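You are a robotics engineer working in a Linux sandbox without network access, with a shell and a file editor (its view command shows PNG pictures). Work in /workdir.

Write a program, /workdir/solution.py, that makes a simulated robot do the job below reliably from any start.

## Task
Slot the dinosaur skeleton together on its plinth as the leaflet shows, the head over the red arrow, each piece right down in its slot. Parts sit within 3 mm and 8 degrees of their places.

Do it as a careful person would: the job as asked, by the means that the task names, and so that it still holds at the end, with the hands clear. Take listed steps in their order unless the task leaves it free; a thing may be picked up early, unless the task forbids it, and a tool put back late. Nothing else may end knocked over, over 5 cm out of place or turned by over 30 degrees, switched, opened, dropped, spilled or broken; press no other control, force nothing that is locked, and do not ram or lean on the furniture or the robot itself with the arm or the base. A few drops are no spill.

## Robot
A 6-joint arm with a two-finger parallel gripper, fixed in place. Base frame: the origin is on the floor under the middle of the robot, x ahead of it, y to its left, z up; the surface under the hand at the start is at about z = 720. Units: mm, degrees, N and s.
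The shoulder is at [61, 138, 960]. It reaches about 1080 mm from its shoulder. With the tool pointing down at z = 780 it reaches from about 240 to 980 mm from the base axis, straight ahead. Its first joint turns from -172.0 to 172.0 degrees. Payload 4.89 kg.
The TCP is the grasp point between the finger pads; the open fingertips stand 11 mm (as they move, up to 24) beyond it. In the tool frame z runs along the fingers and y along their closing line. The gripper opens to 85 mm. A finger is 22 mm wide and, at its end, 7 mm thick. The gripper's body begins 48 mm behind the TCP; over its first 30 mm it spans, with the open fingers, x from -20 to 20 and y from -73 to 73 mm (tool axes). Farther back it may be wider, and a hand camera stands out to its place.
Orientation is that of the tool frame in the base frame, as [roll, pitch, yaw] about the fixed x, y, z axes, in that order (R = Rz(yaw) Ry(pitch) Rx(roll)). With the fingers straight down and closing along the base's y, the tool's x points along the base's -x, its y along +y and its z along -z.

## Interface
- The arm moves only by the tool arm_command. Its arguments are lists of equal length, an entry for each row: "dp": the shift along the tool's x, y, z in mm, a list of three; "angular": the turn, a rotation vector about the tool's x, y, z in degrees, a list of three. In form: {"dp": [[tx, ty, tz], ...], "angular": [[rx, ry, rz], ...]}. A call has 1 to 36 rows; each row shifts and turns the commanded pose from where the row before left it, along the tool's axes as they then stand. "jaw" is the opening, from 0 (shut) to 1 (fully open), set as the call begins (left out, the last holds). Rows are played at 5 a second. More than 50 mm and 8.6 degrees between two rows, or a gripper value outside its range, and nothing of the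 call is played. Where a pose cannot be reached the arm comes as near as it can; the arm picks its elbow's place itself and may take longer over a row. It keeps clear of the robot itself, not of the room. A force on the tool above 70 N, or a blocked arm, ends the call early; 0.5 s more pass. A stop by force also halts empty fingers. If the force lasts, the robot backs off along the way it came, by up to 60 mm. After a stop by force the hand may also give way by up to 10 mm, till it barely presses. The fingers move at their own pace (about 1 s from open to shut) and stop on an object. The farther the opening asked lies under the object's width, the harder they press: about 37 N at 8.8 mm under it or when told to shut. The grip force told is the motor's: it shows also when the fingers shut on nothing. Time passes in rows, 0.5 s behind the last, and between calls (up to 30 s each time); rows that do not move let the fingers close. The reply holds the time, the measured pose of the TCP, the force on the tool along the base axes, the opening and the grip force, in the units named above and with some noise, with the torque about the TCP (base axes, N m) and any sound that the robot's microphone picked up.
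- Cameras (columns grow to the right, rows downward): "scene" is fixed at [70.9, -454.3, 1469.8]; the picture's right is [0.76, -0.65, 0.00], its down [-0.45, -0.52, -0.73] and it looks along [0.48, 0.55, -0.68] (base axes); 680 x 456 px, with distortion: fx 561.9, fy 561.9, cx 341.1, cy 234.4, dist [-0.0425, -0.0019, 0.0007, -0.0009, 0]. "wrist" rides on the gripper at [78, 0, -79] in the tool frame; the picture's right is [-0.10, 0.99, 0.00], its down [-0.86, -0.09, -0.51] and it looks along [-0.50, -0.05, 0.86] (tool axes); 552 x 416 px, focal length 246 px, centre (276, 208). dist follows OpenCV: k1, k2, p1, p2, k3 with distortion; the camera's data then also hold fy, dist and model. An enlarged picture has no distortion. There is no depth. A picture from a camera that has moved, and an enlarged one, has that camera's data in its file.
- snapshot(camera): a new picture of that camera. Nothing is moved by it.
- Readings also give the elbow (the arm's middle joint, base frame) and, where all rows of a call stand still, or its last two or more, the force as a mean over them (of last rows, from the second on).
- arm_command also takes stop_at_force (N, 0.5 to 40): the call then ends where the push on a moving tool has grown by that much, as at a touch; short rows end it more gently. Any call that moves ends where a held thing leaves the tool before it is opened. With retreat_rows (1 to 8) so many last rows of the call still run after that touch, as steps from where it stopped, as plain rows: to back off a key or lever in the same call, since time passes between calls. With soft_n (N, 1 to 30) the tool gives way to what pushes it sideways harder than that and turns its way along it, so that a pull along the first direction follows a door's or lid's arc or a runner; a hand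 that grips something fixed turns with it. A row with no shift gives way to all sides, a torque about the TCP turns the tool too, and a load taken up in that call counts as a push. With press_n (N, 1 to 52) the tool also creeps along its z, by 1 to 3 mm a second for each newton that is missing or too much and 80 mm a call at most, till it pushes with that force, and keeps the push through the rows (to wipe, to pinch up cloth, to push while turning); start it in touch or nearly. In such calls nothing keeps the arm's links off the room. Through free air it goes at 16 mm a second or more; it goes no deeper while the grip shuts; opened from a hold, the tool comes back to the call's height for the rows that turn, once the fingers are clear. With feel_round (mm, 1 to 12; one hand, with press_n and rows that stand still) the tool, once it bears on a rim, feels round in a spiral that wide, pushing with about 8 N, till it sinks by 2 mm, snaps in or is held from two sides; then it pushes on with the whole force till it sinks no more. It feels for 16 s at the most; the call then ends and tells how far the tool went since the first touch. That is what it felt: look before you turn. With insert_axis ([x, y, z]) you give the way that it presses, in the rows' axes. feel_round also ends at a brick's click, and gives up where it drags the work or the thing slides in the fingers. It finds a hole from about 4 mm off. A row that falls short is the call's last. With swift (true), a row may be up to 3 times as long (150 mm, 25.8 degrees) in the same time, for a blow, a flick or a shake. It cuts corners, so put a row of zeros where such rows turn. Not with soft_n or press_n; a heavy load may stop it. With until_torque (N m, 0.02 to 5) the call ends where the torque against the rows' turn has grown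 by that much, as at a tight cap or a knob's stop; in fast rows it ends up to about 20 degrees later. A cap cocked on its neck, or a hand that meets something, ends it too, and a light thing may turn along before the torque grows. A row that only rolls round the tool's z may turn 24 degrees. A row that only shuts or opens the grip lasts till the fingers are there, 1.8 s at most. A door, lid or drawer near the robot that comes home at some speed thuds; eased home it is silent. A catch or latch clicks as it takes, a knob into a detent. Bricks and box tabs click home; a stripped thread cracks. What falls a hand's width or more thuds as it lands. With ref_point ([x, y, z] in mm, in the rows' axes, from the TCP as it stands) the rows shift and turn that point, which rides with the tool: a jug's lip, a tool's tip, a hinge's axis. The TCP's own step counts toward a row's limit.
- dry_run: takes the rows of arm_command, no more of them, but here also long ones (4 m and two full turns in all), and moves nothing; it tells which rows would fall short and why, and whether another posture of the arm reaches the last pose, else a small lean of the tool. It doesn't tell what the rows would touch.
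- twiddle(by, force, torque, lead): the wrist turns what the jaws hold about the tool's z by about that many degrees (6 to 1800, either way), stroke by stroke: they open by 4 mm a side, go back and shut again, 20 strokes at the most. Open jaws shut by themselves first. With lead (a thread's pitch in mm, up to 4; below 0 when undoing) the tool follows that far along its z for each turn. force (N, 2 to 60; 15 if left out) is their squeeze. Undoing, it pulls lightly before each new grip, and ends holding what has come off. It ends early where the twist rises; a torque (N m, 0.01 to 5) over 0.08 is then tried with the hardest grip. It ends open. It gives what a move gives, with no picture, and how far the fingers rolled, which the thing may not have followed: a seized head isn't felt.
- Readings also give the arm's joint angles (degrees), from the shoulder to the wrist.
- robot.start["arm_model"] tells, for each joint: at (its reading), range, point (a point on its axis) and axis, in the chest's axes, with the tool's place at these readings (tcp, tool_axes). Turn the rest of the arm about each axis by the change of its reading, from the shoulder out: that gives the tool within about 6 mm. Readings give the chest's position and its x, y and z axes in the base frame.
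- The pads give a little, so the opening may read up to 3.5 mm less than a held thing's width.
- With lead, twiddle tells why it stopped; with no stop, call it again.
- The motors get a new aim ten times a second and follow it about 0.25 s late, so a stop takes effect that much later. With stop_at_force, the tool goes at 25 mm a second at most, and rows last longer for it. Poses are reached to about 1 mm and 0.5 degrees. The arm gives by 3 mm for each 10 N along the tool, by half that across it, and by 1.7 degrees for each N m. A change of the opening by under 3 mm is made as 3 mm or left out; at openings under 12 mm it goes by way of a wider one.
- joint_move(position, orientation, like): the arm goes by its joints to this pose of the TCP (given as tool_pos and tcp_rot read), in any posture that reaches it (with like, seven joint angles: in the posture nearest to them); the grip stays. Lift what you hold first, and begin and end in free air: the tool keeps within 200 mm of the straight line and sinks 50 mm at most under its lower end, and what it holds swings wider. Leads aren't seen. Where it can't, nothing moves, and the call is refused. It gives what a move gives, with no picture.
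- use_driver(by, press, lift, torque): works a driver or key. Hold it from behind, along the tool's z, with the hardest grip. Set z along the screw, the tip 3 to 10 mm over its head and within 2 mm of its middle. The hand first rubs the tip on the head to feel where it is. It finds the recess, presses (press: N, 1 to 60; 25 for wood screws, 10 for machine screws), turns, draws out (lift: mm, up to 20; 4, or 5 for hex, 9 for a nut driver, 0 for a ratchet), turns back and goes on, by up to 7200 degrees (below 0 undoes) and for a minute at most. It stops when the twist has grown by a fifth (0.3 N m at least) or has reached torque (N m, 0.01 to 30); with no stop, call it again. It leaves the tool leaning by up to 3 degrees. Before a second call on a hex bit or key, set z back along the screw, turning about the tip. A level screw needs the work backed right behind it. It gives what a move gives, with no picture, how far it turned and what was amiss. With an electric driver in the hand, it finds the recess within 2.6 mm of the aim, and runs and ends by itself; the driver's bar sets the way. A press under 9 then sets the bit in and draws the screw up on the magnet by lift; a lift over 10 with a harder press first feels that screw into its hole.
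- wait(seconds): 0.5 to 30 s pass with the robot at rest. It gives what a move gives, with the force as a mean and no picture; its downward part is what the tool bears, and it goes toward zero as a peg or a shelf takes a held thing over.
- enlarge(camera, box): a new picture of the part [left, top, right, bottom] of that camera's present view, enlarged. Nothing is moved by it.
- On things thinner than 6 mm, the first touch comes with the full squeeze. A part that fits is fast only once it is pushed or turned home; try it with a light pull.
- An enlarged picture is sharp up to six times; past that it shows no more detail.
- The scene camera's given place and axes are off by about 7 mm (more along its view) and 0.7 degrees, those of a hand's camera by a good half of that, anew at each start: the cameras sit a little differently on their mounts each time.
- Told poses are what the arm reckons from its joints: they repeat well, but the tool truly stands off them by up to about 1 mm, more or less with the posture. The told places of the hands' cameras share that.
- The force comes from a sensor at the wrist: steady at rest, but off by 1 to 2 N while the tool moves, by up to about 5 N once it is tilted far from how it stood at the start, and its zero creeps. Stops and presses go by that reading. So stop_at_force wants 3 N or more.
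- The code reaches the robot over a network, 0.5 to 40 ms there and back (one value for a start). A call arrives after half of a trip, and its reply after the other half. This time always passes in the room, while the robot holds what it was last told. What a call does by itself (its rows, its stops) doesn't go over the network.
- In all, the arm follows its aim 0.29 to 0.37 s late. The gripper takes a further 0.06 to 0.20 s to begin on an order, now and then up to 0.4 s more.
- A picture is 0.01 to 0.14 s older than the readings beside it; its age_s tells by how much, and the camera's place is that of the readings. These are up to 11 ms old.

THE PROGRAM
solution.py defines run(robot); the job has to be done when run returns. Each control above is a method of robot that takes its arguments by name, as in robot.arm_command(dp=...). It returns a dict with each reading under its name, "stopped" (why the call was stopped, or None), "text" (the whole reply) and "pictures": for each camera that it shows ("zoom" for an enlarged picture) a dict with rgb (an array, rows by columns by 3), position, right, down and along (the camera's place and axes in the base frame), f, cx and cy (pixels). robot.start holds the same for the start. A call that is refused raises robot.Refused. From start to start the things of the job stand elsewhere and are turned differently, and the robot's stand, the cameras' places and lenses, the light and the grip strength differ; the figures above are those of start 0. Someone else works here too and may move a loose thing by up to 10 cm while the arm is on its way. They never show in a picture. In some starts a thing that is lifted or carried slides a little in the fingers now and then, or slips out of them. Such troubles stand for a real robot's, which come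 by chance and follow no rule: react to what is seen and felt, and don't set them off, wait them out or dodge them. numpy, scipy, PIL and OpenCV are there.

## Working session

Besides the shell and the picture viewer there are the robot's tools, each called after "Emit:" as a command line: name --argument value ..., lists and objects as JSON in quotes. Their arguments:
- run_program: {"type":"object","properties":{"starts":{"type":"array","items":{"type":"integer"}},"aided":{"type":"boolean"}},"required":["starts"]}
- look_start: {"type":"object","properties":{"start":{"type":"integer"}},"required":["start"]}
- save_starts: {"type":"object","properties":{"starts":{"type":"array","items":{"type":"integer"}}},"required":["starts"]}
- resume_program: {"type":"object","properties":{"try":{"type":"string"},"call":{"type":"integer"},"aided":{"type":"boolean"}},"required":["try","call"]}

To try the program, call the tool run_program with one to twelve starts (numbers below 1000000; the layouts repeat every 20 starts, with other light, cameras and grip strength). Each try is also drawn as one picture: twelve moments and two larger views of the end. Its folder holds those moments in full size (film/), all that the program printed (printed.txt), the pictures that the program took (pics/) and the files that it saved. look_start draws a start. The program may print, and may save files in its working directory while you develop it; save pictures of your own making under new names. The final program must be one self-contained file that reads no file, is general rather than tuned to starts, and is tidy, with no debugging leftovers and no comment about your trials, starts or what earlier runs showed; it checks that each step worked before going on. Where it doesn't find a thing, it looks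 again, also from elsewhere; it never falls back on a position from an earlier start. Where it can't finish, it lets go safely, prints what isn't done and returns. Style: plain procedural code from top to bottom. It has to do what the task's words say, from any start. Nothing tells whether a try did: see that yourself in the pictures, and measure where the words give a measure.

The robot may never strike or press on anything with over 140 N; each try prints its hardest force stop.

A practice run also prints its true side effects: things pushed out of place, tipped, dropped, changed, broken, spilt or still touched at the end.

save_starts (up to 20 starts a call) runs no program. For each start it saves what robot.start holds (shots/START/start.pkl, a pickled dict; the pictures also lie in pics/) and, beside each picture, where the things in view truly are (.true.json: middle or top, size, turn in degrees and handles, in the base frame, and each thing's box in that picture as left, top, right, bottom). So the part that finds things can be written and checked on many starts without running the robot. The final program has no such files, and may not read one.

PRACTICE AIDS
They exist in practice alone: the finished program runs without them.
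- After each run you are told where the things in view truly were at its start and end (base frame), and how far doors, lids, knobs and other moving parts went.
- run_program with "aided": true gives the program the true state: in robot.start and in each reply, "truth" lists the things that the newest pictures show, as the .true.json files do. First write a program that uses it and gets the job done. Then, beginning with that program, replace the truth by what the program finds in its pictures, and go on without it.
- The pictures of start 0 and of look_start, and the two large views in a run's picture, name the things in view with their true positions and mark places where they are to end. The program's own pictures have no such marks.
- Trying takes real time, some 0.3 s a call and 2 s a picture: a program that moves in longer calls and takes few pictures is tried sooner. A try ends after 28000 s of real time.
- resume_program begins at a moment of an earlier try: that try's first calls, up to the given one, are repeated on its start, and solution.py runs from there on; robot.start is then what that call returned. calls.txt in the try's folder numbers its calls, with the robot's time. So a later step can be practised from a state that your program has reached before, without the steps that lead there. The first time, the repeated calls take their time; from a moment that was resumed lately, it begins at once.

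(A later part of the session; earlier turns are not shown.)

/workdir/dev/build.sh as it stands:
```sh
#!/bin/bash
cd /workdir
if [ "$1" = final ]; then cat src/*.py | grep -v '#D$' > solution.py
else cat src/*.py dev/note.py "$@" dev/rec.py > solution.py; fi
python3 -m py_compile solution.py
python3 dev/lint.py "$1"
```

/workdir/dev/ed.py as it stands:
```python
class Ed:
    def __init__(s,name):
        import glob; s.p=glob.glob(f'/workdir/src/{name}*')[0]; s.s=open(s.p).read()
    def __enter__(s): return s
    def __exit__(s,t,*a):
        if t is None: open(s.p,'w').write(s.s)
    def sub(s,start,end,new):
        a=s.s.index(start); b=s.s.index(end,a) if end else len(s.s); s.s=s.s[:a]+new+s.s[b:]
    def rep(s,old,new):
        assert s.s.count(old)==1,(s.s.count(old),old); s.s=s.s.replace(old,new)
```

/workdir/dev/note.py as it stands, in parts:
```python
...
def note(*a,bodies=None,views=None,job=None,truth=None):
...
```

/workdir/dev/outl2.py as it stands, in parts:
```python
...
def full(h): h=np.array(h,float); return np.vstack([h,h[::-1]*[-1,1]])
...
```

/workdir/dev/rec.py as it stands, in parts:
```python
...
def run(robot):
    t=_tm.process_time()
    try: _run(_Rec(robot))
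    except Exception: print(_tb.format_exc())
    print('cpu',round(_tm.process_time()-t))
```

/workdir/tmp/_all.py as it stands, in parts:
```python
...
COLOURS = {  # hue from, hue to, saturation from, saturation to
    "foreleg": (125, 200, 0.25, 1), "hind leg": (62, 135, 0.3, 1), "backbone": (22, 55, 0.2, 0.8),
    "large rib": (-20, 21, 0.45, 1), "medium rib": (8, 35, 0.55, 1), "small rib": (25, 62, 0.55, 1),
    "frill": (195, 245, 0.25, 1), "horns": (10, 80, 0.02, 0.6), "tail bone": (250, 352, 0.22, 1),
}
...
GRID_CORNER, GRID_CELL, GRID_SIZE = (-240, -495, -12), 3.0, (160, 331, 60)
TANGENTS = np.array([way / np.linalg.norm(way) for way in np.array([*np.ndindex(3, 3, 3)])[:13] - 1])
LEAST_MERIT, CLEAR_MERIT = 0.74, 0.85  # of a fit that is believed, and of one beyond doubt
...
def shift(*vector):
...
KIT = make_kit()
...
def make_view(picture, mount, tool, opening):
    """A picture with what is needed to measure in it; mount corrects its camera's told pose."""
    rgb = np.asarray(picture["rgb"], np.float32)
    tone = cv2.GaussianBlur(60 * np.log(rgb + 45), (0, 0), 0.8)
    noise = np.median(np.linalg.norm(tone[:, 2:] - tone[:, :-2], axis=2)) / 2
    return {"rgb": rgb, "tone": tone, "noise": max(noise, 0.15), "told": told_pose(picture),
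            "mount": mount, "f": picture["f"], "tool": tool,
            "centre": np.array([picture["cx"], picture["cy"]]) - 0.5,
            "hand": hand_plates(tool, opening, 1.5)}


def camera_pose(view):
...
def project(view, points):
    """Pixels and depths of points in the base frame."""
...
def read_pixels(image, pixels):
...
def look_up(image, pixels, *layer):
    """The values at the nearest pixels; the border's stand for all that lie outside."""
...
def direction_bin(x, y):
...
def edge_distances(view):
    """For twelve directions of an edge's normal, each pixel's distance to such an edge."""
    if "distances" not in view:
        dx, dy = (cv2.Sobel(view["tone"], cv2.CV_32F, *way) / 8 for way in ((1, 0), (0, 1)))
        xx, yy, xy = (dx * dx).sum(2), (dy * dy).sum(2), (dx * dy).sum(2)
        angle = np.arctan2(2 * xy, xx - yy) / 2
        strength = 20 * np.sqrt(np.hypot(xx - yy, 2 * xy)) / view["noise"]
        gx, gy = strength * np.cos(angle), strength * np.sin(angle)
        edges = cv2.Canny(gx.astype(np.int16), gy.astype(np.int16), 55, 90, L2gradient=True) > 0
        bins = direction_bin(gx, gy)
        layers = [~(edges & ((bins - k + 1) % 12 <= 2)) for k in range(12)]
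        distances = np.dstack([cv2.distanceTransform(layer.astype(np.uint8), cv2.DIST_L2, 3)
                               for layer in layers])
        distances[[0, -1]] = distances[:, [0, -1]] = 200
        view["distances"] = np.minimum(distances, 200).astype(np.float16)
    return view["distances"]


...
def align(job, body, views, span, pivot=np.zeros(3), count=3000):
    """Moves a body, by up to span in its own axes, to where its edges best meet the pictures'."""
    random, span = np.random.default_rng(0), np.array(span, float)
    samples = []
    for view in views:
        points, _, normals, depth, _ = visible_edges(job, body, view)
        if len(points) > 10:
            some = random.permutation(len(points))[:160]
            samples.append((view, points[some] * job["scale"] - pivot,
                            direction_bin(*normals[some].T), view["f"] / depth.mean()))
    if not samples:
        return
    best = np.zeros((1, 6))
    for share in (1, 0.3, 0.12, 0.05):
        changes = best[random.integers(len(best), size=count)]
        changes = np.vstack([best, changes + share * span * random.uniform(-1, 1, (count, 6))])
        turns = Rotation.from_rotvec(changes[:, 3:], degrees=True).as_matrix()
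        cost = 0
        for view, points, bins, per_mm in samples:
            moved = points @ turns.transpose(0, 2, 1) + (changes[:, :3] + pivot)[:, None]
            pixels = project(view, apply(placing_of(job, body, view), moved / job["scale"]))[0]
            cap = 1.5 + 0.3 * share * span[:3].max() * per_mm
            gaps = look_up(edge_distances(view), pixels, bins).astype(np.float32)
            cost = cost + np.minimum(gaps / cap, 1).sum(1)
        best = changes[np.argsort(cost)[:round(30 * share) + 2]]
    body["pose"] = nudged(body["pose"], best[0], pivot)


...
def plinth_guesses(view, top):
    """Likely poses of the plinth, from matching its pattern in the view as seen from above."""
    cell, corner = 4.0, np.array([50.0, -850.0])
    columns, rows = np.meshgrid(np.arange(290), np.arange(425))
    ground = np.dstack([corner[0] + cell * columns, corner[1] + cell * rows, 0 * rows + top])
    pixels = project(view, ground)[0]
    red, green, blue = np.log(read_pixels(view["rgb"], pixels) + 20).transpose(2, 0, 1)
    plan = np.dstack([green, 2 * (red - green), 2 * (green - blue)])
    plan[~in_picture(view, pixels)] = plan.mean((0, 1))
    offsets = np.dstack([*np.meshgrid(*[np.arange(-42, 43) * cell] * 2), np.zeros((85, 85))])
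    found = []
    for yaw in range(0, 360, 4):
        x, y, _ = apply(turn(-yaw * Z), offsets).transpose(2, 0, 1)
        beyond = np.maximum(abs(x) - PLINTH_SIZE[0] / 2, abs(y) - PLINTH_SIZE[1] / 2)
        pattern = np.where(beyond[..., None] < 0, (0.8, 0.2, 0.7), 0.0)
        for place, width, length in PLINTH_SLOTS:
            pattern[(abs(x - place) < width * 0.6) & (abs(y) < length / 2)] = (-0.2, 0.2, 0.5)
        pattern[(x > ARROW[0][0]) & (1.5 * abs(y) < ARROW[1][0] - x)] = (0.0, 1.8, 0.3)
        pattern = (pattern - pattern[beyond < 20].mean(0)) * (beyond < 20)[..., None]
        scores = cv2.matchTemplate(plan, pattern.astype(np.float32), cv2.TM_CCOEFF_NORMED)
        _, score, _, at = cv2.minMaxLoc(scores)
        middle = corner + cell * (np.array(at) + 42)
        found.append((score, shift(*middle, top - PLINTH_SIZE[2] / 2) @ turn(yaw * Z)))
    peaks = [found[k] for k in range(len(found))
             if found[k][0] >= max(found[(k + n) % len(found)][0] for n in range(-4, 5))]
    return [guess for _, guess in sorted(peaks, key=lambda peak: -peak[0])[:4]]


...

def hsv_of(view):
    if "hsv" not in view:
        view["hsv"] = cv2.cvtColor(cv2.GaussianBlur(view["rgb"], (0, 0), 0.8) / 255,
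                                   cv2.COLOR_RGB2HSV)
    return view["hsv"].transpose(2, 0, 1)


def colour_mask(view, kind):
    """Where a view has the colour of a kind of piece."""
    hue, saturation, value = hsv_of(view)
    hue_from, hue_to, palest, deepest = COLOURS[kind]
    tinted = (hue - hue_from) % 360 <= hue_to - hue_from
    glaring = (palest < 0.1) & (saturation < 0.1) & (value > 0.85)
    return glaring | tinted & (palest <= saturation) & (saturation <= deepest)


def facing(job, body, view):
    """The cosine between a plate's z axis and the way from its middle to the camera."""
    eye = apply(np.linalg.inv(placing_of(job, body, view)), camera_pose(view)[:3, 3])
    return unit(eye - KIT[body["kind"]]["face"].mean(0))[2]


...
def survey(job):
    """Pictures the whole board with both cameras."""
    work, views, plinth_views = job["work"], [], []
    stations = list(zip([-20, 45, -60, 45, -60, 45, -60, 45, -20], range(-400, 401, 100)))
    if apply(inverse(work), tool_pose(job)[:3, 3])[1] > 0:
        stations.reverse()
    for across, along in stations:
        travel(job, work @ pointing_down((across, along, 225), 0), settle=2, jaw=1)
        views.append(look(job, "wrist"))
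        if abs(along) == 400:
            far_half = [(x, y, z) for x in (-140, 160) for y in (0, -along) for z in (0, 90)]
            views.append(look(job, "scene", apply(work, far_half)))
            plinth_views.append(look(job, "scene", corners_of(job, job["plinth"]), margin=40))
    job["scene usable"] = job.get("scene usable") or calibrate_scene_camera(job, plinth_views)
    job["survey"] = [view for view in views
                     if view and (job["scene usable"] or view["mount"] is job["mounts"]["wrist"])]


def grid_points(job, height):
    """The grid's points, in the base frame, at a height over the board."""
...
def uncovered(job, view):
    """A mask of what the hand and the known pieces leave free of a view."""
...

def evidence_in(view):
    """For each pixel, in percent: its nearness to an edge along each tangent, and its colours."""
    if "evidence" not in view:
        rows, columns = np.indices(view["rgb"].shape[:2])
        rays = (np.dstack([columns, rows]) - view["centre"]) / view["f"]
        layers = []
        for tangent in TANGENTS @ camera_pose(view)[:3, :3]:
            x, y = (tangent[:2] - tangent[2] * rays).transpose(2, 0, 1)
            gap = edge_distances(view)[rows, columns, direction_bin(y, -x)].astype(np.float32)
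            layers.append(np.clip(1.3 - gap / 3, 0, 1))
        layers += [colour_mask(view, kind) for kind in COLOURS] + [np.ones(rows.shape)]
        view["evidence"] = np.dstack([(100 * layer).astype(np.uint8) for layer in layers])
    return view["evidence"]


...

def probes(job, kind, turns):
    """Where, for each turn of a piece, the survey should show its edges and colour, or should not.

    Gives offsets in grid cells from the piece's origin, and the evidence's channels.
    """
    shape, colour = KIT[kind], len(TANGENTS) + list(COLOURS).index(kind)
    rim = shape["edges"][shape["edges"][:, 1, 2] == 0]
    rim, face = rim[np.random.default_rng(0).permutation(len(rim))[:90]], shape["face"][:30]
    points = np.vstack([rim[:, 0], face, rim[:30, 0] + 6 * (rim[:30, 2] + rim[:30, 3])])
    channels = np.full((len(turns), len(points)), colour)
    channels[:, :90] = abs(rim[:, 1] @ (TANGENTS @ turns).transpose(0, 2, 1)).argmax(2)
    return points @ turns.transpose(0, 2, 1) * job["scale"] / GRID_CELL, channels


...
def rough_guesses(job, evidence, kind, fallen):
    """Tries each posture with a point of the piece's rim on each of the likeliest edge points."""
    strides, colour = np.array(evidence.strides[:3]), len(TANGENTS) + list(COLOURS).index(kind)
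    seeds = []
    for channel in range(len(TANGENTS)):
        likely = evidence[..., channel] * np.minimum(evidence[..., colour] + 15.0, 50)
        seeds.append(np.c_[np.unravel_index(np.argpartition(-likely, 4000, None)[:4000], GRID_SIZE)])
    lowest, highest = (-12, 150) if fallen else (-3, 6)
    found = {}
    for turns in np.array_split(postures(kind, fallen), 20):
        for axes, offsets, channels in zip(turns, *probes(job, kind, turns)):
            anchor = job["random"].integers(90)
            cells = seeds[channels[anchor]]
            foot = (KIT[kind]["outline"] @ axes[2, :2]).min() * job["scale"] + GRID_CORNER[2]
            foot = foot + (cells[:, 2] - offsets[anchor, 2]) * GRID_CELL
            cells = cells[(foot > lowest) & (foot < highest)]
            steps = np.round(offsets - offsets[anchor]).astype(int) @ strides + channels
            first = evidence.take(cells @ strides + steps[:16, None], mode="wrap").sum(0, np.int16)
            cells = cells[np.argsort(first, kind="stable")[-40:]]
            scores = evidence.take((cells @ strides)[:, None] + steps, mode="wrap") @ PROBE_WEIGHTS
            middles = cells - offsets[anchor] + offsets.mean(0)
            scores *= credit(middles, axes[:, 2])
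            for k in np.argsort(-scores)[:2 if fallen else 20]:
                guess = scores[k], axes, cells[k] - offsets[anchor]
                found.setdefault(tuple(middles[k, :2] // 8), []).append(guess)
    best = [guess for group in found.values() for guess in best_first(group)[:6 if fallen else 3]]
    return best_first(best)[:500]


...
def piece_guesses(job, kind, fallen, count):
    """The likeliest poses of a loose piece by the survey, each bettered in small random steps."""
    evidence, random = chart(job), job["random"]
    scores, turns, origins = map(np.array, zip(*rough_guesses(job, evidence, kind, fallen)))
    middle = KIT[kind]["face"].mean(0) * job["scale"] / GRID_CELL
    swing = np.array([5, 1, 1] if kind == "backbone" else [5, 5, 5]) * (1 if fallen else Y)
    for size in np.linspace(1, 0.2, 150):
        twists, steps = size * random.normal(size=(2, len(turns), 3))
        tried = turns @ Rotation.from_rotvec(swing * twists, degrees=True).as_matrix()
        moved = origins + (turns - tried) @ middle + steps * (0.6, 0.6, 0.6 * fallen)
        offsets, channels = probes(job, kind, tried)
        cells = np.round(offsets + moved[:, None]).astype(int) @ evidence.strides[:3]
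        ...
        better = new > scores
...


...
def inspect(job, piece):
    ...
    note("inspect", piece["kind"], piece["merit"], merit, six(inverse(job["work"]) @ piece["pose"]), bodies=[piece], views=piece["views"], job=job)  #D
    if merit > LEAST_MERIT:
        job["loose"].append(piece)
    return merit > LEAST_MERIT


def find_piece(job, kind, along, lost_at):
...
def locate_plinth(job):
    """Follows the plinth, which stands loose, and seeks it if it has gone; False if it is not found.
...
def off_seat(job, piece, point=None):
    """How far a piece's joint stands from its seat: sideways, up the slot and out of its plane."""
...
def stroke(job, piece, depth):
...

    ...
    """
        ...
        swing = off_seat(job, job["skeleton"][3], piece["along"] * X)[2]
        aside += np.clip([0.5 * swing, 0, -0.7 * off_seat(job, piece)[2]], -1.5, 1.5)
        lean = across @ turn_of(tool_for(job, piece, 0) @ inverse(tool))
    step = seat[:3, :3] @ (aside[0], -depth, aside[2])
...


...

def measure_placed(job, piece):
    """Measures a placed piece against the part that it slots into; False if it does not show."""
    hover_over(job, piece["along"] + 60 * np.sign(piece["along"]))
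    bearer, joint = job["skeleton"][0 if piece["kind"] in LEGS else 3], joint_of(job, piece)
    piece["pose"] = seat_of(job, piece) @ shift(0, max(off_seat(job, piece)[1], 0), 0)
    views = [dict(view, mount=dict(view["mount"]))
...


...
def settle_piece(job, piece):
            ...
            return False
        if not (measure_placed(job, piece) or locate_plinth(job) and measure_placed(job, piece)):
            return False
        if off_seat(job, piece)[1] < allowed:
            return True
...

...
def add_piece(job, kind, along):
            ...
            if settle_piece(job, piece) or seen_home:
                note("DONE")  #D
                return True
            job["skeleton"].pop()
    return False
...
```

```bash
cd /workdir && python3 - <<'E'
import sys; sys.path.insert(0,'dev')
from ed import Ed
with Ed('30') as e:
    e.rep('''    rgb = np.asarray(picture["rgb"], np.float32)
    tone = cv2.GaussianBlur(60 * np.log(rgb + 45), (0, 0), 0.8)
''','''    rgb = np.asarray(picture["rgb"], np.uint8)
    tone = cv2.GaussianBlur(60 * np.log(np.float32(rgb) + 45), (0, 0), 0.8)
''')
    e.rep('''"""For twelve directions of an edge's normal, each pixel's distance to such an edge."""''','''"""For twelve directions of an edge's normal, the distance to such an edge in 1/5 pixels."""''')
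    e.sub('''        layers = [~(edges''','''    return view["distances"]''','''        view["distances"] = np.full((*edges.shape, 12), 255, np.uint8)
        for k in range(12):
            others = np.uint8(~(edges & ((bins - k + 1) % 12 <= 2)))
            distances = cv2.distanceTransform(others, cv2.DIST_L2, 3)[1:-1, 1:-1]
            view["distances"][1:-1, 1:-1, k] = np.minimum(5 * distances + 0.5, 255)
''')
    e.rep('gaps = look_up(edge_distances(view), pixels, bins).astype(np.float32)','gaps = np.float32(look_up(edge_distances(view), pixels, bins)) / 5')
    e.rep('''    best = np.zeros((1, 6))
    for share in (1, 0.3, 0.12, 0.05):
        changes = best[random.integers(len(best), size=count)]
        changes = np.vstack([best, changes + share * span * random.uniform(-1, 1, (count, 6))])
        turns = Rotation''','''
    def misfit(changes, share):
        turns = Rotation''')
    e.rep('''        best = changes[np.argsort(cost)''','''        return cost

    best = np.zeros((1, 6))
    for share in (1, 0.3, 0.12, 0.05):
        changes = best[random.integers(len(best), size=count)]
        changes = np.vstack([best, changes + share * span * random.uniform(-1, 1, (count, 6))])
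        cost = np.concatenate([misfit(batch, share) for batch in np.array_split(changes, 12)])
        best = changes[np.argsort(cost)''')
with Ed('50') as e:
    e.rep('np.log(read_pixels(view["rgb"], pixels) + 20)','np.log(read_pixels(np.float32(view["rgb"]), pixels) + 20)')
with Ed('60') as e:
    e.sub('def hsv_of(','def facing(','''def hsv_of(view):
    blurred = cv2.GaussianBlur(np.float32(view["rgb"]) / 255, (0, 0), 0.8)
    return cv2.cvtColor(blurred, cv2.COLOR_RGB2HSV).transpose(2, 0, 1)


def colour_mask(view, kind):
    """Where a view has the colour of a kind of piece."""
    if kind not in view:
        hue, saturation, value = hsv_of(view)
        hue_from, hue_to, palest, deepest = COLOURS[kind]
        tinted = (hue - hue_from) % 360 <= hue_to - hue_from
        glaring = (palest < 0.1) & (saturation < 0.1) & (value > 0.85)
        view[kind] = glaring | tinted & (palest <= saturation) & (saturation <= deepest)
    return view[kind]


''')
    e.sub('def evidence_in(','def probes(','''def edge_evidence(view):
    """For each pixel, in percent: its nearness to an edge along each of the tangents."""
    if "evidence" not in view:
        rows, columns = np.indices(view["rgb"].shape[:2])
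        rays = (np.dstack([columns, rows]) - view["centre"]) / view["f"]
        layers = []
        for tangent in TANGENTS @ camera_pose(view)[:3, :3]:
            x, y = (tangent[:2] - tangent[2] * rays).transpose(2, 0, 1)
            gap = edge_distances(view)[rows, columns, direction_bin(y, -x)] / 5
            layers.append(np.uint8(100 * np.clip(1.3 - gap / 3, 0, 1)))
        view["evidence"] = np.dstack(layers)
    return view["evidence"]


def chart(job, kind):
    """The survey's mean evidence at each point of the grid, apart from the known pieces.

    There is a channel for the edges along each tangent, and a last one for the colour of this kind.
    """
    masks = [uncovered(job, view) for view in job["survey"]]
    evidence = np.zeros((*GRID_SIZE, len(TANGENTS) + 1), np.uint8)
    for level in range(GRID_SIZE[2]):
        points, total, seen = grid_points(job, GRID_CORNER[2] + level * GRID_CELL), 0, 0
        for view, mask in zip(job["survey"], masks):
            pixels = project(view, points)[0]
            clear = np.float32(look_up(mask, pixels))[..., None]
            coloured = np.uint8(100 * look_up(colour_mask(view, kind), pixels))
            total = total + clear * np.dstack([look_up(edge_evidence(view), pixels), coloured])
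            seen = seen + clear
        evidence[:, :, level] = total / (seen + 0.7)
    return evidence


''')
    e.rep('''    shape, colour = KIT[kind], len(TANGENTS) + list(COLOURS).index(kind)
''','''    shape = KIT[kind]
''')
    e.rep('channels = np.full((len(turns), len(points)), colour)','channels = np.full((len(turns), len(points)), len(TANGENTS))')
    e.sub('''    strides, colour = np.array''','''    lowest, highest''','''    strides, seeds = np.array(evidence.strides[:3]), []
    for channel in range(len(TANGENTS)):
        likely = np.int16(evidence[..., channel]) * np.minimum(evidence[..., -1] + 15, 50)
        least = max(np.partition(likely, -4000, None)[-4000], 1)
        seeds.append(np.argwhere(likely >= least))
''')
    e.rep('evidence, random = chart(job), job["random"]','evidence, random = chart(job, kind), job["random"]')
    e.rep('''    work, views, plinth_views = job["work"], [], []
''','''    work, views, plinth_views = job["work"], [], []
    job.pop("survey", None)
''')
    e.rep('''    if merit > LEAST_MERIT:
        job["loose"].append(piece)
''','''    if merit > LEAST_MERIT:
        job["loose"].append(piece)
    else:
        del piece["views"]
''')
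with Ed('80') as e:
    e.rep('''        aside += np.clip([0.5 * swing, 0, -0.7 * off_seat(job, piece)[2]], -1.5, 1.5)
''','''        aside += np.clip((swing * X - off_seat(job, piece)) * (0.5, 0, 0.7), -1.5, 1.5)
''')
    e.rep('''def measure_placed(job, piece):
    """Measures a placed piece against the part that it slots into; False if it does not show."""
''','''def measure_placed(job, piece, gap):
    """Measures a piece that stands about so far over its seat; False if it does not show."""
''')
    e.rep('shift(0, max(off_seat(job, piece)[1], 0), 0)','shift(0, gap, 0)')
    e.rep('''        if not (measure_placed(job, piece) or locate_plinth(job) and measure_placed(job, piece)):
            return False
''','''        gap = max(off_seat(job, piece)[1], 0)
        if not (measure_placed(job, piece, gap)
                or locate_plinth(job) and measure_placed(job, piece, gap)
                or measure_placed(job, piece, gap + 10)):
            return False
''')
with Ed('90') as e:
    e.rep('''                note("DONE")  #D
''','''                note("DONE")  #D
                del piece["views"]
''')
E
sed -i "s/print('cpu',round(_tm.process_time()-t))/import resource; print('cpu',round(_tm.process_time()-t),'MB',resource.getrusage(0).ru_maxrss>>10)/" dev/rec.py
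grep -n "def load_rec" -A32 dev/lib.py
```

```text
19:def load_rec(d):
20-    out=[]; f=open(f'/workdir/runs/{d}/rec.pkl','rb')
21-    while True:
22-        try: out.append(pickle.load(f))
23-        except EOFError: return out
24-def unpack(r):
25-    r=dict(r); r['pictures']={k:dict(p,rgb=cv2.imdecode(p['rgb'],1)) for k,p in r.get('pictures',{}).items()}; return r
26-class EndOfRec(Exception): pass
27-class Replay:
28-    Refused=KeyError
29-    def __init__(s,d,upto=None):
30-        s.rec=load_rec(d); s.start=unpack(s.rec[0][2]); s.n=0; s.upto=upto or len(s.rec)-1
31-    def __getattr__(s,name):
32-        def call(**kw):
33-            s.n+=1
34-            if s.n>s.upto: raise EndOfRec
35-            if s.rec[s.n][0]!=name: print('DIVERGED at',s.n,name,s.rec[s.n][0]); raise EndOfRec
36-            return unpack(s.rec[s.n][2])
37-        return call
38-def truth_bodies(things,scale):
39-    out=[]
40-    for o in things:
41-        k=NAMES.get(o['name'],o['name'])
42-        if k not in KIT: continue
43-        if k=='plinth': T=shift(*o['centre'])@turn(o['yaw']*Z)
44-        else:
45-            mid=(KIT[k]['low']+KIT[k]['high'])/2*scale
46-            T=upright_at(o['centre'],o['yaw']+(0 if k=='backbone' else -90))@shift(-mid[0],-mid[1],0)
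47-        out.append({'kind':k,'pose':T})
48-    return out
```

```bash
cd /workdir && ls dev; head -30 dev/x1.py dev/x2.py 2>/dev/null | cut -c1-200; dev/build.sh; rm -rf tmp/src_040; cp -r src tmp/src_040
```

```text
base0.py
bb.npy
bb0.py
bb1.npy
build.sh
cal0.npy
col.py
dr.py
ed.py
ev.py
halves.pkl
ik.py
lib.py
lint.py
mem.py
mkmodels.py
note.py
outl.pkl
outl.py
outl2.py
ov.sh
pics.py
plinth0.py
prof.py
rec.py
replay.py
score.py
state.py
survey0.py
sv.py
t1.py
t10.py
t11.py
t12.py
t13.py
t14.py
t15.py
t16.py
t2.py
t3.py
t4.py
t5.py
t6.py
t7.py
t8.py
t9.py
tr.py
vis0.py
x0.py
x1.py
x2.py
x3.py
x4.py
==> dev/x1.py <==
def run(robot):
    job=_load(robot); piece=job['piece']
    job['bodies']=job['skeleton']
    if not (slot_in(job,piece) and settle_piece(job,piece)): return print('failed')
    for kind, along in STEPS[len(job['skeleton'])-1:]:
        if not add_piece(job, kind, along): return print("Not done:", kind)
    move_by(job, 80 * Z)

==> dev/x2.py <==
def run(robot):
    job = {"robot": robot, "reading": robot.start, "scale": 1.0, "bodies": [],
           "mounts": {"wrist": {"pose": pose()}, "scene": {"pose": pose()}}}
    globals()["JOB"] = job
    job["hand camera"] = inverse(tool_pose(job)) @ told_pose(robot.start["pictures"]["wrist"])
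    job["plinth"] = find_plinth(job)
    calibrate_hand_camera(job)
    job["bodies"] = job["skeleton"] = [job["plinth"]]
    survey(job)
    note("scale", 1000 * job["scale"], "permille")
    rng=np.random.default_rng(int(abs(job['plinth']['pose'][1,3])))
    names={'hind leg piece':'hind leg','foreleg piece':'foreleg','neck frill':'frill','horn piece':'horns'}
    W=work_frame(job); things=[]
    for y in (-200,200):
        travel(job,W@pointing_down((0,y,260),0)); 
        for o in robot.snapshot(camera='wrist')['truth']:
            if not any(q['centre']==o['centre'] for q in things): things.append(o)
    n=0
    for kind,along in STEPS:
        o=[o for o in things if names.get(o['name'],o['name'])==kind]
        if not o: continue
        o=o[0]; things.remove(o)
        mid=(KIT[kind]['low']+KIT[kind]['high'])/2*job['scale']
        P=shift(*o['centre'])@turn((o['yaw']+(0 if kind=='backbone' else -90))*Z)@turn(90*X)@shift(-mid[0],-mid[1],0)
        g=grip_from_above(apply(P,np.r_[GRIPS[kind][0],0]*job['scale']),grip_yaw(job,P))
        if rng.uniform()<0.35: continue
        travel(job,shift(0,0,45)@g,jaw=22/85)
        if move(job,g,step=5,stop_at_force=5): set_jaws(job,0)
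        if holding(job):
            move_by(job,30*Z,step=8); u=rng.uniform()
```

Emit:
run_program --starts '[20,22,24,25,26,29]' --aided true

```text
start 20: the program ran to its end; ended at 2237 s after 1381 calls; force stops 0; side effects: none; picture: runs/040_start20/film.png
truly, at the start (base frame, mm): hind leg piece middle [541.0, -304.0, 786.0], turned 93.0 degrees; foreleg piece middle [534.0, -171.0, 786.0], turned 93.0 degrees; backbone middle [684.0, 86.0, 762.0], turned 102.0 degrees; small rib middle [503.0, 333.0, 766.0], turned 93.0 degrees; medium rib middle [538.0, -238.0, 772.0], turned 93.0 degrees; large rib middle [509.0, 234.0, 778.0], turned 93.0 degrees; large rib middle [505.0, 300.0, 778.0], turned 93.0 degrees; medium rib middle [499.0, 400.0, 772.0], turned 93.0 degrees; small rib middle [532.0, -138.0, 766.0], turned 93.0 degrees; tail bone middle [508.0, 267.0, 752.0], turned 93.0 degrees; tail bone middle [502.0, 367.0, 752.0], turned 93.0 degrees; tail bone middle [540.0, -271.0, 752.0], turned 93.0 degrees; neck frill middle [675.0, -237.0, 767.0], turned 93.0 degrees; horn piece middle [534.0, -205.0, 759.0], turned 93.0 degrees
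truly, at the end (base frame, mm): hind leg piece middle [443.0, 303.0, 796.0], turned 152.0 degrees; foreleg piece middle [579.0, 229.0, 790.0], turned 152.0 degrees; backbone middle [540.0, 312.0, 814.0], turned 7.0 degrees; small rib middle [590.0, 327.0, 787.0], turned -173.0 degrees; medium rib middle [572.0, 323.0, 797.0], turned -171.0 degrees; large rib middle [534.0, 315.0, 817.0], turned -172.0 degrees; large rib middle [553.0, 317.0, 807.0], turned -172.0 degrees; medium rib middle [514.0, 316.0, 826.0], turned -172.0 degrees; small rib middle [495.0, 316.0, 836.0], turned -171.0 degrees; tail bone middle [449.0, 310.0, 860.0], turned -174.0 degrees; tail bone middle [407.0, 288.0, 884.0], turned -173.0 degrees; tail bone middle [428.0, 299.0, 872.0], turned -175.0 degrees; neck frill middle [638.0, 350.0, 760.0], turned -173.0 degrees; horn piece middle [664.0, 349.0, 749.0], turned -173.0 degrees; leaflet middle [861.0, 111.0, 853.0], turned -92.0 degrees
Not slotted in: horns
cpu 643 MB 330

start 22: the program ran to its end; ended at 917 s after 680 calls; force stops 0; side effects: none; picture: runs/040_start22/film.png
truly, at the start (base frame, mm): hind leg piece middle [478.0, -352.0, 784.0], turned -96.0 degrees; foreleg piece middle [491.0, -223.0, 784.0], turned 84.0 degrees; backbone middle [678.0, 16.0, 763.0], turned 84.0 degrees; small rib middle [541.0, 268.0, 765.0], turned 84.0 degrees; medium rib middle [485.0, -287.0, 771.0], turned 84.0 degrees; large rib middle [525.0, 152.0, 773.0], turned 83.0 degrees; large rib middle [537.0, 235.0, 776.0], turned -96.0 degrees; medium rib middle [547.0, 332.0, 771.0], turned 84.0 degrees; small rib middle [494.0, -190.0, 765.0], turned 84.0 degrees; tail bone middle [534.0, 203.0, 751.0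], turned 84.0 degrees; tail bone middle [544.0, 300.0, 751.0], turned 84.0 degrees; tail bone middle [482.0, -320.0, 751.0], turned -98.0 degrees; neck frill middle [617.0, -308.0, 766.0], turned 84.0 degrees; horn piece middle [487.0, -255.0, 758.0], turned 84.0 degrees; dinosaur plinth middle [560.0, -15.0, 738.0], turned -96.0 degrees; black work board middle [555.0, -14.0, 732.0], turned -96.0 degrees
truly, at the end (base frame, mm): hind leg piece middle [569.0, 63.0, 787.0], turned -96.0 degrees; foreleg piece middle [553.0, -89.0, 787.0], turned 84.0 degrees; backbone middle [561.0, -8.0, 829.0], turned -96.0 degrees; small rib middle [556.0, -65.0, 838.0], turned 84.0 degrees; medium rib middle [558.0, -45.0, 837.0], turned 85.0 degrees; large rib middle [562.0, -2.0, 833.0], turned 84.0 degrees; large rib middle [560.0, -24.0, 833.0], turned -94.0 degrees; medium rib middle [564.0, 19.0, 837.0], turned 84.0 degrees; small rib middle [566.0, 40.0, 839.0], turned 84.0 degrees; tail bone middle [574.0, 115.0, 831.0], turned 84.0 degrees; tail bone middle [571.0, 90.0, 838.0], turned 84.0 degrees; tail bone middle [577.0, 139.0, 823.0], turned -96.0 degrees; neck frill middle [550.0, -121.0, 854.0], turned 85.0 degrees; horn piece middle [548.0, -148.0, 849.0], turned 86.0 degrees; dinosaur plinth middle [561.0, -14.0, 738.0], turned -96.0 degrees; black work board middle [555.0, -14.0, 732.0], turned -96.0 degrees
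cpu 202 MB 321

start 24: the program ran to its end; ended at 1104 s after 785 calls; force stops 0; side effects: none; picture: runs/040_start24/film.png
truly, at the start (base frame, mm): hind leg piece middle [600.0, 233.0, 780.0], turned 94.0 degrees; foreleg piece middle [632.0, -235.0, 780.0], turned 94.0 degrees; backbone middle [768.0, 39.0, 756.0], turned 104.0 degrees; small rib middle [598.0, 266.0, 760.0], turned 94.0 degrees; medium rib middle [636.0, -301.0, 766.0], turned 94.0 degrees; large rib middle [604.0, 167.0, 772.0], turned 94.0 degrees; large rib middle [616.0, -363.0, 770.0], turned 88.0 degrees; medium rib middle [593.0, 332.0, 766.0], turned 94.0 degrees; small rib middle [630.0, -202.0, 760.0], turned 94.0 degrees; tail bone middle [602.0, 200.0, 746.0], turned 94.0 degrees; tail bone middle [596.0, 299.0, 746.0], turned 94.0 degrees; tail bone middle [639.0, -334.0, 746.0], turned 94.0 degrees; neck frill middle [773.0, -299.0, 761.0], turned 94.0 degrees; horn piece middle [633.0, -268.0, 753.0], turned 94.0 degrees; dinosaur plinth middle [666.0, -14.0, 733.0], turned -86.0 degrees; black work board middle [661.0, -14.0, 727.0], turned -86.0 degrees
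truly, at the end (base frame, mm): hind leg piece middle [660.0, 64.0, 783.0], turned 94.0 degrees; foreleg piece middle [670.0, -91.0, 783.0], turned 94.0 degrees; backbone middle [665.0, -8.0, 826.0], turned -86.0 degrees; small rib middle [662.0, 41.0, 836.0], turned 94.0 degrees; medium rib middle [663.0, 20.0, 834.0], turned 93.0 degrees; large rib middle [666.0, -24.0, 830.0], turned 95.0 degrees; large rib middle [664.0, -1.0, 830.0], turned 94.0 degrees; medium rib middle [667.0, -45.0, 833.0], turned 94.0 degrees; small rib middle [669.0, -66.0, 835.0], turned 94.0 degrees; tail bone middle [658.0, 92.0, 835.0], turned 94.0 degrees; tail bone middle [655.0, 142.0, 820.0], turned 94.0 degrees; tail bone middle [656.0, 117.0, 828.0], turned 93.0 degrees; neck frill middle [673.0, -123.0, 851.0], turned 94.0 degrees; horn piece middle [675.0, -150.0, 844.0], turned 94.0 degrees; dinosaur plinth middle [665.0, -14.0, 733.0], turned -86.0 degrees; black work board middle [661.0, -15.0, 727.0], turned -86.0 degrees
cpu 296 MB 338

start 25: the program ran to its end; ended at 1015 s after 730 calls; force stops 0; side effects: none; picture: runs/040_start25/film.png
truly, at the start (base frame, mm): hind leg piece middle [564.0, 99.0, 782.0], turned 87.0 degrees; foreleg piece middle [541.0, -311.0, 782.0], turned 87.0 degrees; backbone middle [713.0, -65.0, 758.0], turned 98.0 degrees; small rib middle [570.0, 200.0, 762.0], turned 87.0 degrees; medium rib middle [538.0, -379.0, 768.0], turned 87.0 degrees; large rib middle [568.0, 166.0, 773.0], turned 87.0 degrees; large rib middle [511.0, -450.0, 772.0], turned 93.0 degrees; medium rib middle [574.0, 267.0, 768.0], turned 87.0 degrees; small rib middle [543.0, -278.0, 762.0], turned 87.0 degrees; tail bone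 middle [566.0, 133.0, 748.0], turned 87.0 degrees; tail bone middle [572.0, 234.0, 748.0], turned 87.0 degrees; tail bone middle [536.0, -413.0, 748.0], turned 87.0 degrees; neck frill middle [676.0, -394.0, 763.0], turned 87.0 degrees; horn piece middle [538.0, -345.0, 755.0], turned 87.0 degrees; dinosaur plinth middle [603.0, -92.0, 734.0], turned -93.0 degrees; black work board middle [598.0, -92.0, 728.0], turned -93.0 degrees
truly, at the end (base frame, mm): hind leg piece middle [608.0, -15.0, 785.0], turned 87.0 degrees; foreleg piece middle [600.0, -174.0, 785.0], turned 87.0 degrees; backbone middle [604.0, -89.0, 829.0], turned -93.0 degrees; small rib middle [601.0, -149.0, 838.0], turned 87.0 degrees; medium rib middle [602.0, -127.0, 836.0], turned 87.0 degrees; large rib middle [605.0, -83.0, 833.0], turned 87.0 degrees; large rib middle [603.0, -106.0, 833.0], turned 88.0 degrees; medium rib middle [606.0, -61.0, 837.0], turned 87.0 degrees; small rib middle [607.0, -40.0, 839.0], turned 87.0 degrees; tail bone middle [613.0, 64.0, 823.0], turned 87.0 degrees; tail bone middle [610.0, 13.0, 839.0], turned 87.0 degrees; tail bone middle [611.0, 39.0, 831.0], turned 87.0 degrees; neck frill middle [597.0, -207.0, 855.0], turned 87.0 degrees; horn piece middle [596.0, -235.0, 848.0], turned 87.0 degrees; dinosaur plinth middle [604.0, -94.0, 734.0], turned -93.0 degrees; black work board middle [598.0, -92.0, 728.0], turned -93.0 degrees
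cpu 210 MB 326

start 26: the program ran to its end; ended at 997 s after 742 calls; force stops 0; side effects: none; picture: runs/040_start26/film.png
truly, at the start (base frame, mm): hind leg piece middle [498.0, 286.0, 779.0], turned 91.0 degrees; foreleg piece middle [502.0, -167.0, 779.0], turned 91.0 degrees; backbone middle [663.0, 68.0, 756.0], turned 98.0 degrees; small rib middle [497.0, 318.0, 761.0], turned 91.0 degrees; medium rib middle [503.0, -231.0, 766.0], turned 91.0 degrees; large rib middle [498.0, 223.0, 771.0], turned 91.0 degrees; large rib middle [503.0, -294.0, 771.0], turned 91.0 degrees; medium rib middle [497.0, 382.0, 766.0], turned 91.0 degrees; small rib middle [502.0, -135.0, 761.0], turned 91.0 degrees; tail bone middle [498.0, 254.0, 747.0], turned 91.0 degrees; tail bone middle [497.0, 350.0, 747.0], turned 91.0 degrees; tail bone middle [503.0, -262.0, 747.0], turned 91.0 degrees; neck frill middle [634.0, -237.0, 762.0], turned 91.0 degrees; horn piece middle [501.0, -199.0, 754.0], turned 88.0 degrees; dinosaur plinth middle [547.0, 44.0, 734.0], turned -89.0 degrees; black work board middle [542.0, 44.0, 729.0], turned -89.0 degrees
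truly, at the end (base frame, mm): hind leg piece middle [548.0, 110.0, 782.0], turned 91.0 degrees; foreleg piece middle [549.0, -40.0, 782.0], turned 91.0 degrees; backbone middle [548.0, 39.0, 824.0], turned -89.0 degrees; small rib middle [549.0, -17.0, 832.0], turned 91.0 degrees; medium rib middle [548.0, 66.0, 832.0], turned 89.0 degrees; large rib middle [548.0, 45.0, 828.0], turned 90.0 degrees; large rib middle [548.0, 24.0, 828.0], turned 91.0 degrees; medium rib middle [549.0, 4.0, 831.0], turned 91.0 degrees; small rib middle [548.0, 86.0, 834.0], turned 91.0 degrees; tail bone middle [547.0, 136.0, 833.0], turned 91.0 degrees; tail bone middle [547.0, 160.0, 826.0], turned 91.0 degrees; tail bone middle [547.0, 185.0, 819.0], turned 91.0 degrees; neck frill middle [549.0, -72.0, 849.0], turned 91.0 degrees; horn piece middle [550.0, -99.0, 842.0], turned 91.0 degrees; dinosaur plinth middle [548.0, 35.0, 734.0], turned -90.0 degrees; black work board middle [542.0, 44.0, 729.0], turned -89.0 degrees
cpu 205 MB 321

start 29: the program ran to its end; ended at 1459 s after 963 calls; force stops 0; side effects: none; picture: runs/040_start29/film.png
truly, at the start (base frame, mm): hind leg piece middle [580.0, 208.0, 777.0], turned 96.0 degrees; foreleg piece middle [632.0, -262.0, 777.0], turned 96.0 degrees; backbone middle [769.0, 14.0, 753.0], turned 104.0 degrees; small rib middle [576.0, 242.0, 757.0], turned 96.0 degrees; medium rib middle [640.0, -329.0, 763.0], turned 96.0 degrees; large rib middle [587.0, 142.0, 769.0], turned 96.0 degrees; large rib middle [647.0, -395.0, 769.0], turned 96.0 degrees; medium rib middle [569.0, 308.0, 763.0], turned 96.0 degrees; small rib middle [629.0, -229.0, 757.0], turned 96.0 degrees; tail bone middle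 [584.0, 175.0, 743.0], turned 96.0 degrees; tail bone middle [573.0, 275.0, 743.0], turned 96.0 degrees; tail bone middle [643.0, -362.0, 743.0], turned 96.0 degrees; neck frill middle [777.0, -321.0, 758.0], turned 96.0 degrees; horn piece middle [634.0, -295.0, 750.0], turned 96.0 degrees; dinosaur plinth middle [657.0, -38.0, 730.0], turned -84.0 degrees; black work board middle [652.0, -39.0, 724.0], turned -84.0 degrees
truly, at the end (base frame, mm): hind leg piece middle [650.0, 38.0, 780.0], turned 97.0 degrees; foreleg piece middle [669.0, -118.0, 780.0], turned 97.0 degrees; backbone middle [659.0, -35.0, 824.0], turned -83.0 degrees; small rib middle [653.0, 14.0, 834.0], turned 96.0 degrees; medium rib middle [656.0, -8.0, 832.0], turned 97.0 degrees; large rib middle [661.0, -52.0, 828.0], turned 97.0 degrees; large rib middle [658.0, -28.0, 828.0], turned 96.0 degrees; medium rib middle [664.0, -73.0, 831.0], turned 97.0 degrees; small rib middle [666.0, -94.0, 832.0], turned 97.0 degrees; tail bone middle [644.0, 91.0, 826.0], turned 96.0 degrees; tail bone middle [642.0, 116.0, 818.0], turned 96.0 degrees; tail bone middle [647.0, 65.0, 833.0], turned 96.0 degrees; neck frill middle [673.0, -151.0, 849.0], turned 96.0 degrees; horn piece middle [676.0, -179.0, 842.0], turned 96.0 degrees; dinosaur plinth middle [660.0, -40.0, 730.0], turned -83.0 degrees; black work board middle [652.0, -39.0, 724.0], turned -84.0 degrees
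cpu 468 MB 334
```

```bash
cd /workdir; python3 dev/score.py 040 | cut -c1-200; awk '/inspect horns/{f=1} f' runs/040_start20/notes.txt | grep -v -E "plinth|route|seen|touch" | head -75 | sed -E 's/([0-9][0-9])\.[0-9][0-9]/\1/g; s/([0-9]\.[0-9])[0-9]/\1/g' | cut -c1-90 | paste - -
```

```text
040_start20 worst 181.2 fo77[1.7 -1.6 0.6]3 hi-77[3.7 -0.1 6.6]5 ba0[11.5 53.4 -18.8]95 la-10[10.5 53.2 -20.1]95 la11[-10.9 53.2 -19.8]95 me-32[14.3 44.7 -15.0]94 | rock 0 13 15 2 19 21 6 | lifts 15 e
040_start22 worst 2.6 la-10[-1.9 -0.3 -0.3]1 sm-53[-1.9 -0.7 -0.1]1 ta-104[-1.6 -0.9 -0.6]1 ta-129[-1.9 -0.6 -0.3]2 ho137[-0.6 1.1 2.3]2 | rock 0 11 14 0 19 | lifts 14 enters 14 regrips 4 reseats 4 in
040_start24 worst 2.7 la-10[-2.7 -0.1 -0.1]3 me-32[-2.0 0.4 0.2]2 sm-53[-1.8 0.8 0.0]0 | rock 0 4 16 3 13 | lifts 15 enters 14 regrips 8 reseats 8 inspects 16
040_start25 worst 1.5  | rock 0 13 15 3 16 | lifts 14 enters 14 regrips 8 reseats 8 inspects 14
040_start26 worst 2.3 ta-129[1.0 -1.0 0.0]4 ta-154[0.4 -1.0 0.9]4 ho137[0.7 2.0 0.8]1 | rock 1 6 15 0 16 | lifts 14 enters 14 regrips 9 reseats 9 inspects 14
040_start29 worst 1.8  | rock 1 12 7 0 1 | lifts 14 enters 14 regrips 15 reseats 7 inspects 21
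657 inspect horns 0.6 0.9 [-51 -252 3.4 90 1.0 -0.8]	657 plan 0.0 True 5.9 22 lean 0.0 1.1 yaw 3.5 3.1 [14 -138 190]
663 grip 6.0 20 [0.9 0.0 0.5] [-0.0 -0.2 0.3 -0.2 0.3 -0.0]	664   up 6.0 [0.3 -0.8 -1.2] False
665 lift 6.0 [13 -138 189] 	669 joint horns [0.7 0.9] [0.7 -0.2 0.2 -0.0 0.0 0.6]
669 joint backbone [0.8 0.8] [-0.0 0.0 0.0 -0.0 0.0 -0.0]	671   enter [-0.1 15 1.1] [1.6 5.0 1.6] 0.0 
673     bb [-0.7 -0.6 0.0] [-0.4 8.7 -0.6] [0.8 0.8]	673   push [0.0 19 -0.3] [1.6 5.1 1.3] -3.4 
676     bb [0.1 -0.5 -0.0] [0.5 11 -0.7] [0.8 0.9]	676   push [0.3 18 -0.1] [0.2 6.2 1.4] -4.3 
679     bb [0.3 -0.7 0.0] [1.0 13 -0.6] [0.7 0.9]	679   push [1.1 17 -0.5] [1.5 7.3 2.5] -5.3 
682     bb [1.5 -0.8 0.2] [2.5 17 -0.8] [0.7 0.8]	682   push [0.9 16 -1.4] [2.0 7.3 1.7] -6.5 
685     bb [2.4 -0.6 0.4] [3.6 19 -0.7] [0.8 0.9]	685   push [2.1 14 -1.4] [1.7 7.2 1.4] -7.2 
688     bb [3.7 -0.5 0.6] [5.8 25 -2.3] [0.7 0.9]	688   push [2.2 14 -1.5] [2.2 6.6 1.2] -9.4 
691     bb [4.2 -0.4 0.3] [7.1 29 -4.9] [0.7 0.8]	691   push [2.3 13 -1.7] [1.5 7.0 1.1] -10 
694     bb [5.4 -0.4 0.4] [9.0 32 -6.3] [0.7 0.9]	694   push [3.4 12 -1.8] [1.6 8.3 1.2] -11 
697     bb [6.9 -0.5 0.4] [11 35 -6.2] [0.8 0.8]	697   push [3.9 12 -1.8] [1.6 9.4 0.4] -13 
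700     bb [7.6 -0.6 0.4] [12 38 -7.7] [0.7 0.8]	700   push [4.0 11 -1.5] [2.5 10 0.1] -14 
703     bb [8.6 -0.6 0.6] [14 41 -7.5] [0.8 0.8]	703   push [4.6 11 -1.5] [3.3 11 0.0] -15 
706     bb [9.2 -0.7 0.7] [15 44 -7.1] [0.8 0.8]	706   push [4.8 11 -1.5] [2.9 13 -0.2] -16 
709     bb [10 -0.7 1.0] [18 47 -8.0] [0.8 0.8]	709   push [4.8 10 -1.5] [3.2 15 -0.2] -17 
712     bb [11 -0.5 1.2] [20 51 -7.1] [0.8 0.8]	712   push [5.1 10 -1.2] [2.8 16 -0.8] -18 
715     bb [10 -0.4 1.5] [20 51 -5.5] [0.8 0.8]	715   push [5.2 7.9 -0.7] [1.8 15 -1.0] -19 
718     bb [10 -0.2 1.5] [20 52 -7.3] [0.7 0.8]	718   push [5.3 6.4 -0.6] [2.8 17 -0.4] -19 
719   ease [3.0 5.2 -3.8] [-0.3 -1.0 0.1] -5.4 	726     bb [-1.0 1.0 -0.1] [-0.0 18 -5.2] [0.5 0.9]
726 BACK [-1.0 1.0 -0.1] [-0.0 18 -5.2]	726   leg [0.0 0.0 -1.5] [-4.5 0.1 -0.0] [0.6 0.9]
729   regrip 6.0 [-0.6 -0.1 0.1]	731   entered [3.3 -2.0 14] [2.8 2.0 0.3] stopped in row 9: the force on the tool changed 
732   reseat [1.6 -0.6 9.1] [-0.1 2.0 2.6] stopped in row 14: the force on the tool change	734   centred [1.0 -0.9 9.2] [3.0 1.4 2.2]
740     bb [1.3 1.1 0.1] [1.6 9.1 -3.1] [0.4 0.5]	742     bb [1.5 9.1 -2.7] [1.3 1.2 -0.5] [0.6 0.9]
742 BACK [1.3 1.2 -0.5] [1.5 9.1 -2.7]	742   leg [0.1 0.0 -0.5] [-3.1 1.4 0.0] [0.6 0.9]
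745   regrip 6.0 [-0.3 0.1 0.3]	747   entered [-1.4 -2.6 9.4] [3.5 0.2 3.4] 
748   reseat [-0.6 -0.6 -1.7] [-0.1 1.4 13] 	750   centred [-0.3 -0.4 -1.6] [-0.5 -0.7 7.0]
756     bb [-1.3 1.5 -0.2] [-1.3 0.7 0.2] [0.6 0.5]	756 BACK [-1.3 1.5 -0.2] [-1.3 0.7 0.2]
756   leg [-0.4 0.1 -1.0] [-0.5 -0.2 0.0] [0.7 0.8]	759   regrip 6.0 [0.8 0.2 0.5]
759   entered [-0.6 1.5 1.5] [0.8 0.2 0.5] 	760   reseat [0.5 0.2 0.4] [-0.1 1.1 14] 
762   centred [0.1 0.2 0.6] [3.0 0.9 5.1]	768     bb [-0.2 -0.4 -0.4] [-0.2 -0.7 -0.4] [0.6 0.8]
768 BACK [-0.2 -0.4 -0.4] [-0.2 -0.7 -0.4]	771 CHECK horns [0.0 8.1 -0.2] [-4.2 0.4 -2.3] [0.2 0.5]
776 CHECK horns [0.1 8.6 0.1] [-4.9 0.5 -2.4] [0.2 0.4]	779 CHECK horns [-0.1 16 -0.0] [-3.0 -0.1 -3.4] [0.4 0.5]
783 inspect horns 0.6 0.9 [-1.9 -132 109 89 7.6 -1.7]	786     bb [-0.2 -0.6 -0.6] [-0.2 -0.5 -0.2] [0.6 0.9]
789   regrip 6.0 [0.8 0.1 0.6]	792 joint horns [0.8 0.8] [-1.1 0.4 0.1 0.0 0.0 -0.0]
792 joint backbone [0.8 0.5] [0.0 -0.0 -0.0 1.2 0.1 0.3]	793   push [-0.4 13 0.4] [-0.7 2.1 0.1] 0.3 
796     bb [0.5 -0.1 -1.2] [0.6 2.6 0.0] [0.8 0.7]	
```

```bash
cd /workdir && python3 dev/pics.py 040_start20:668,672,699,717,718,771
```

```text
(no output)
```

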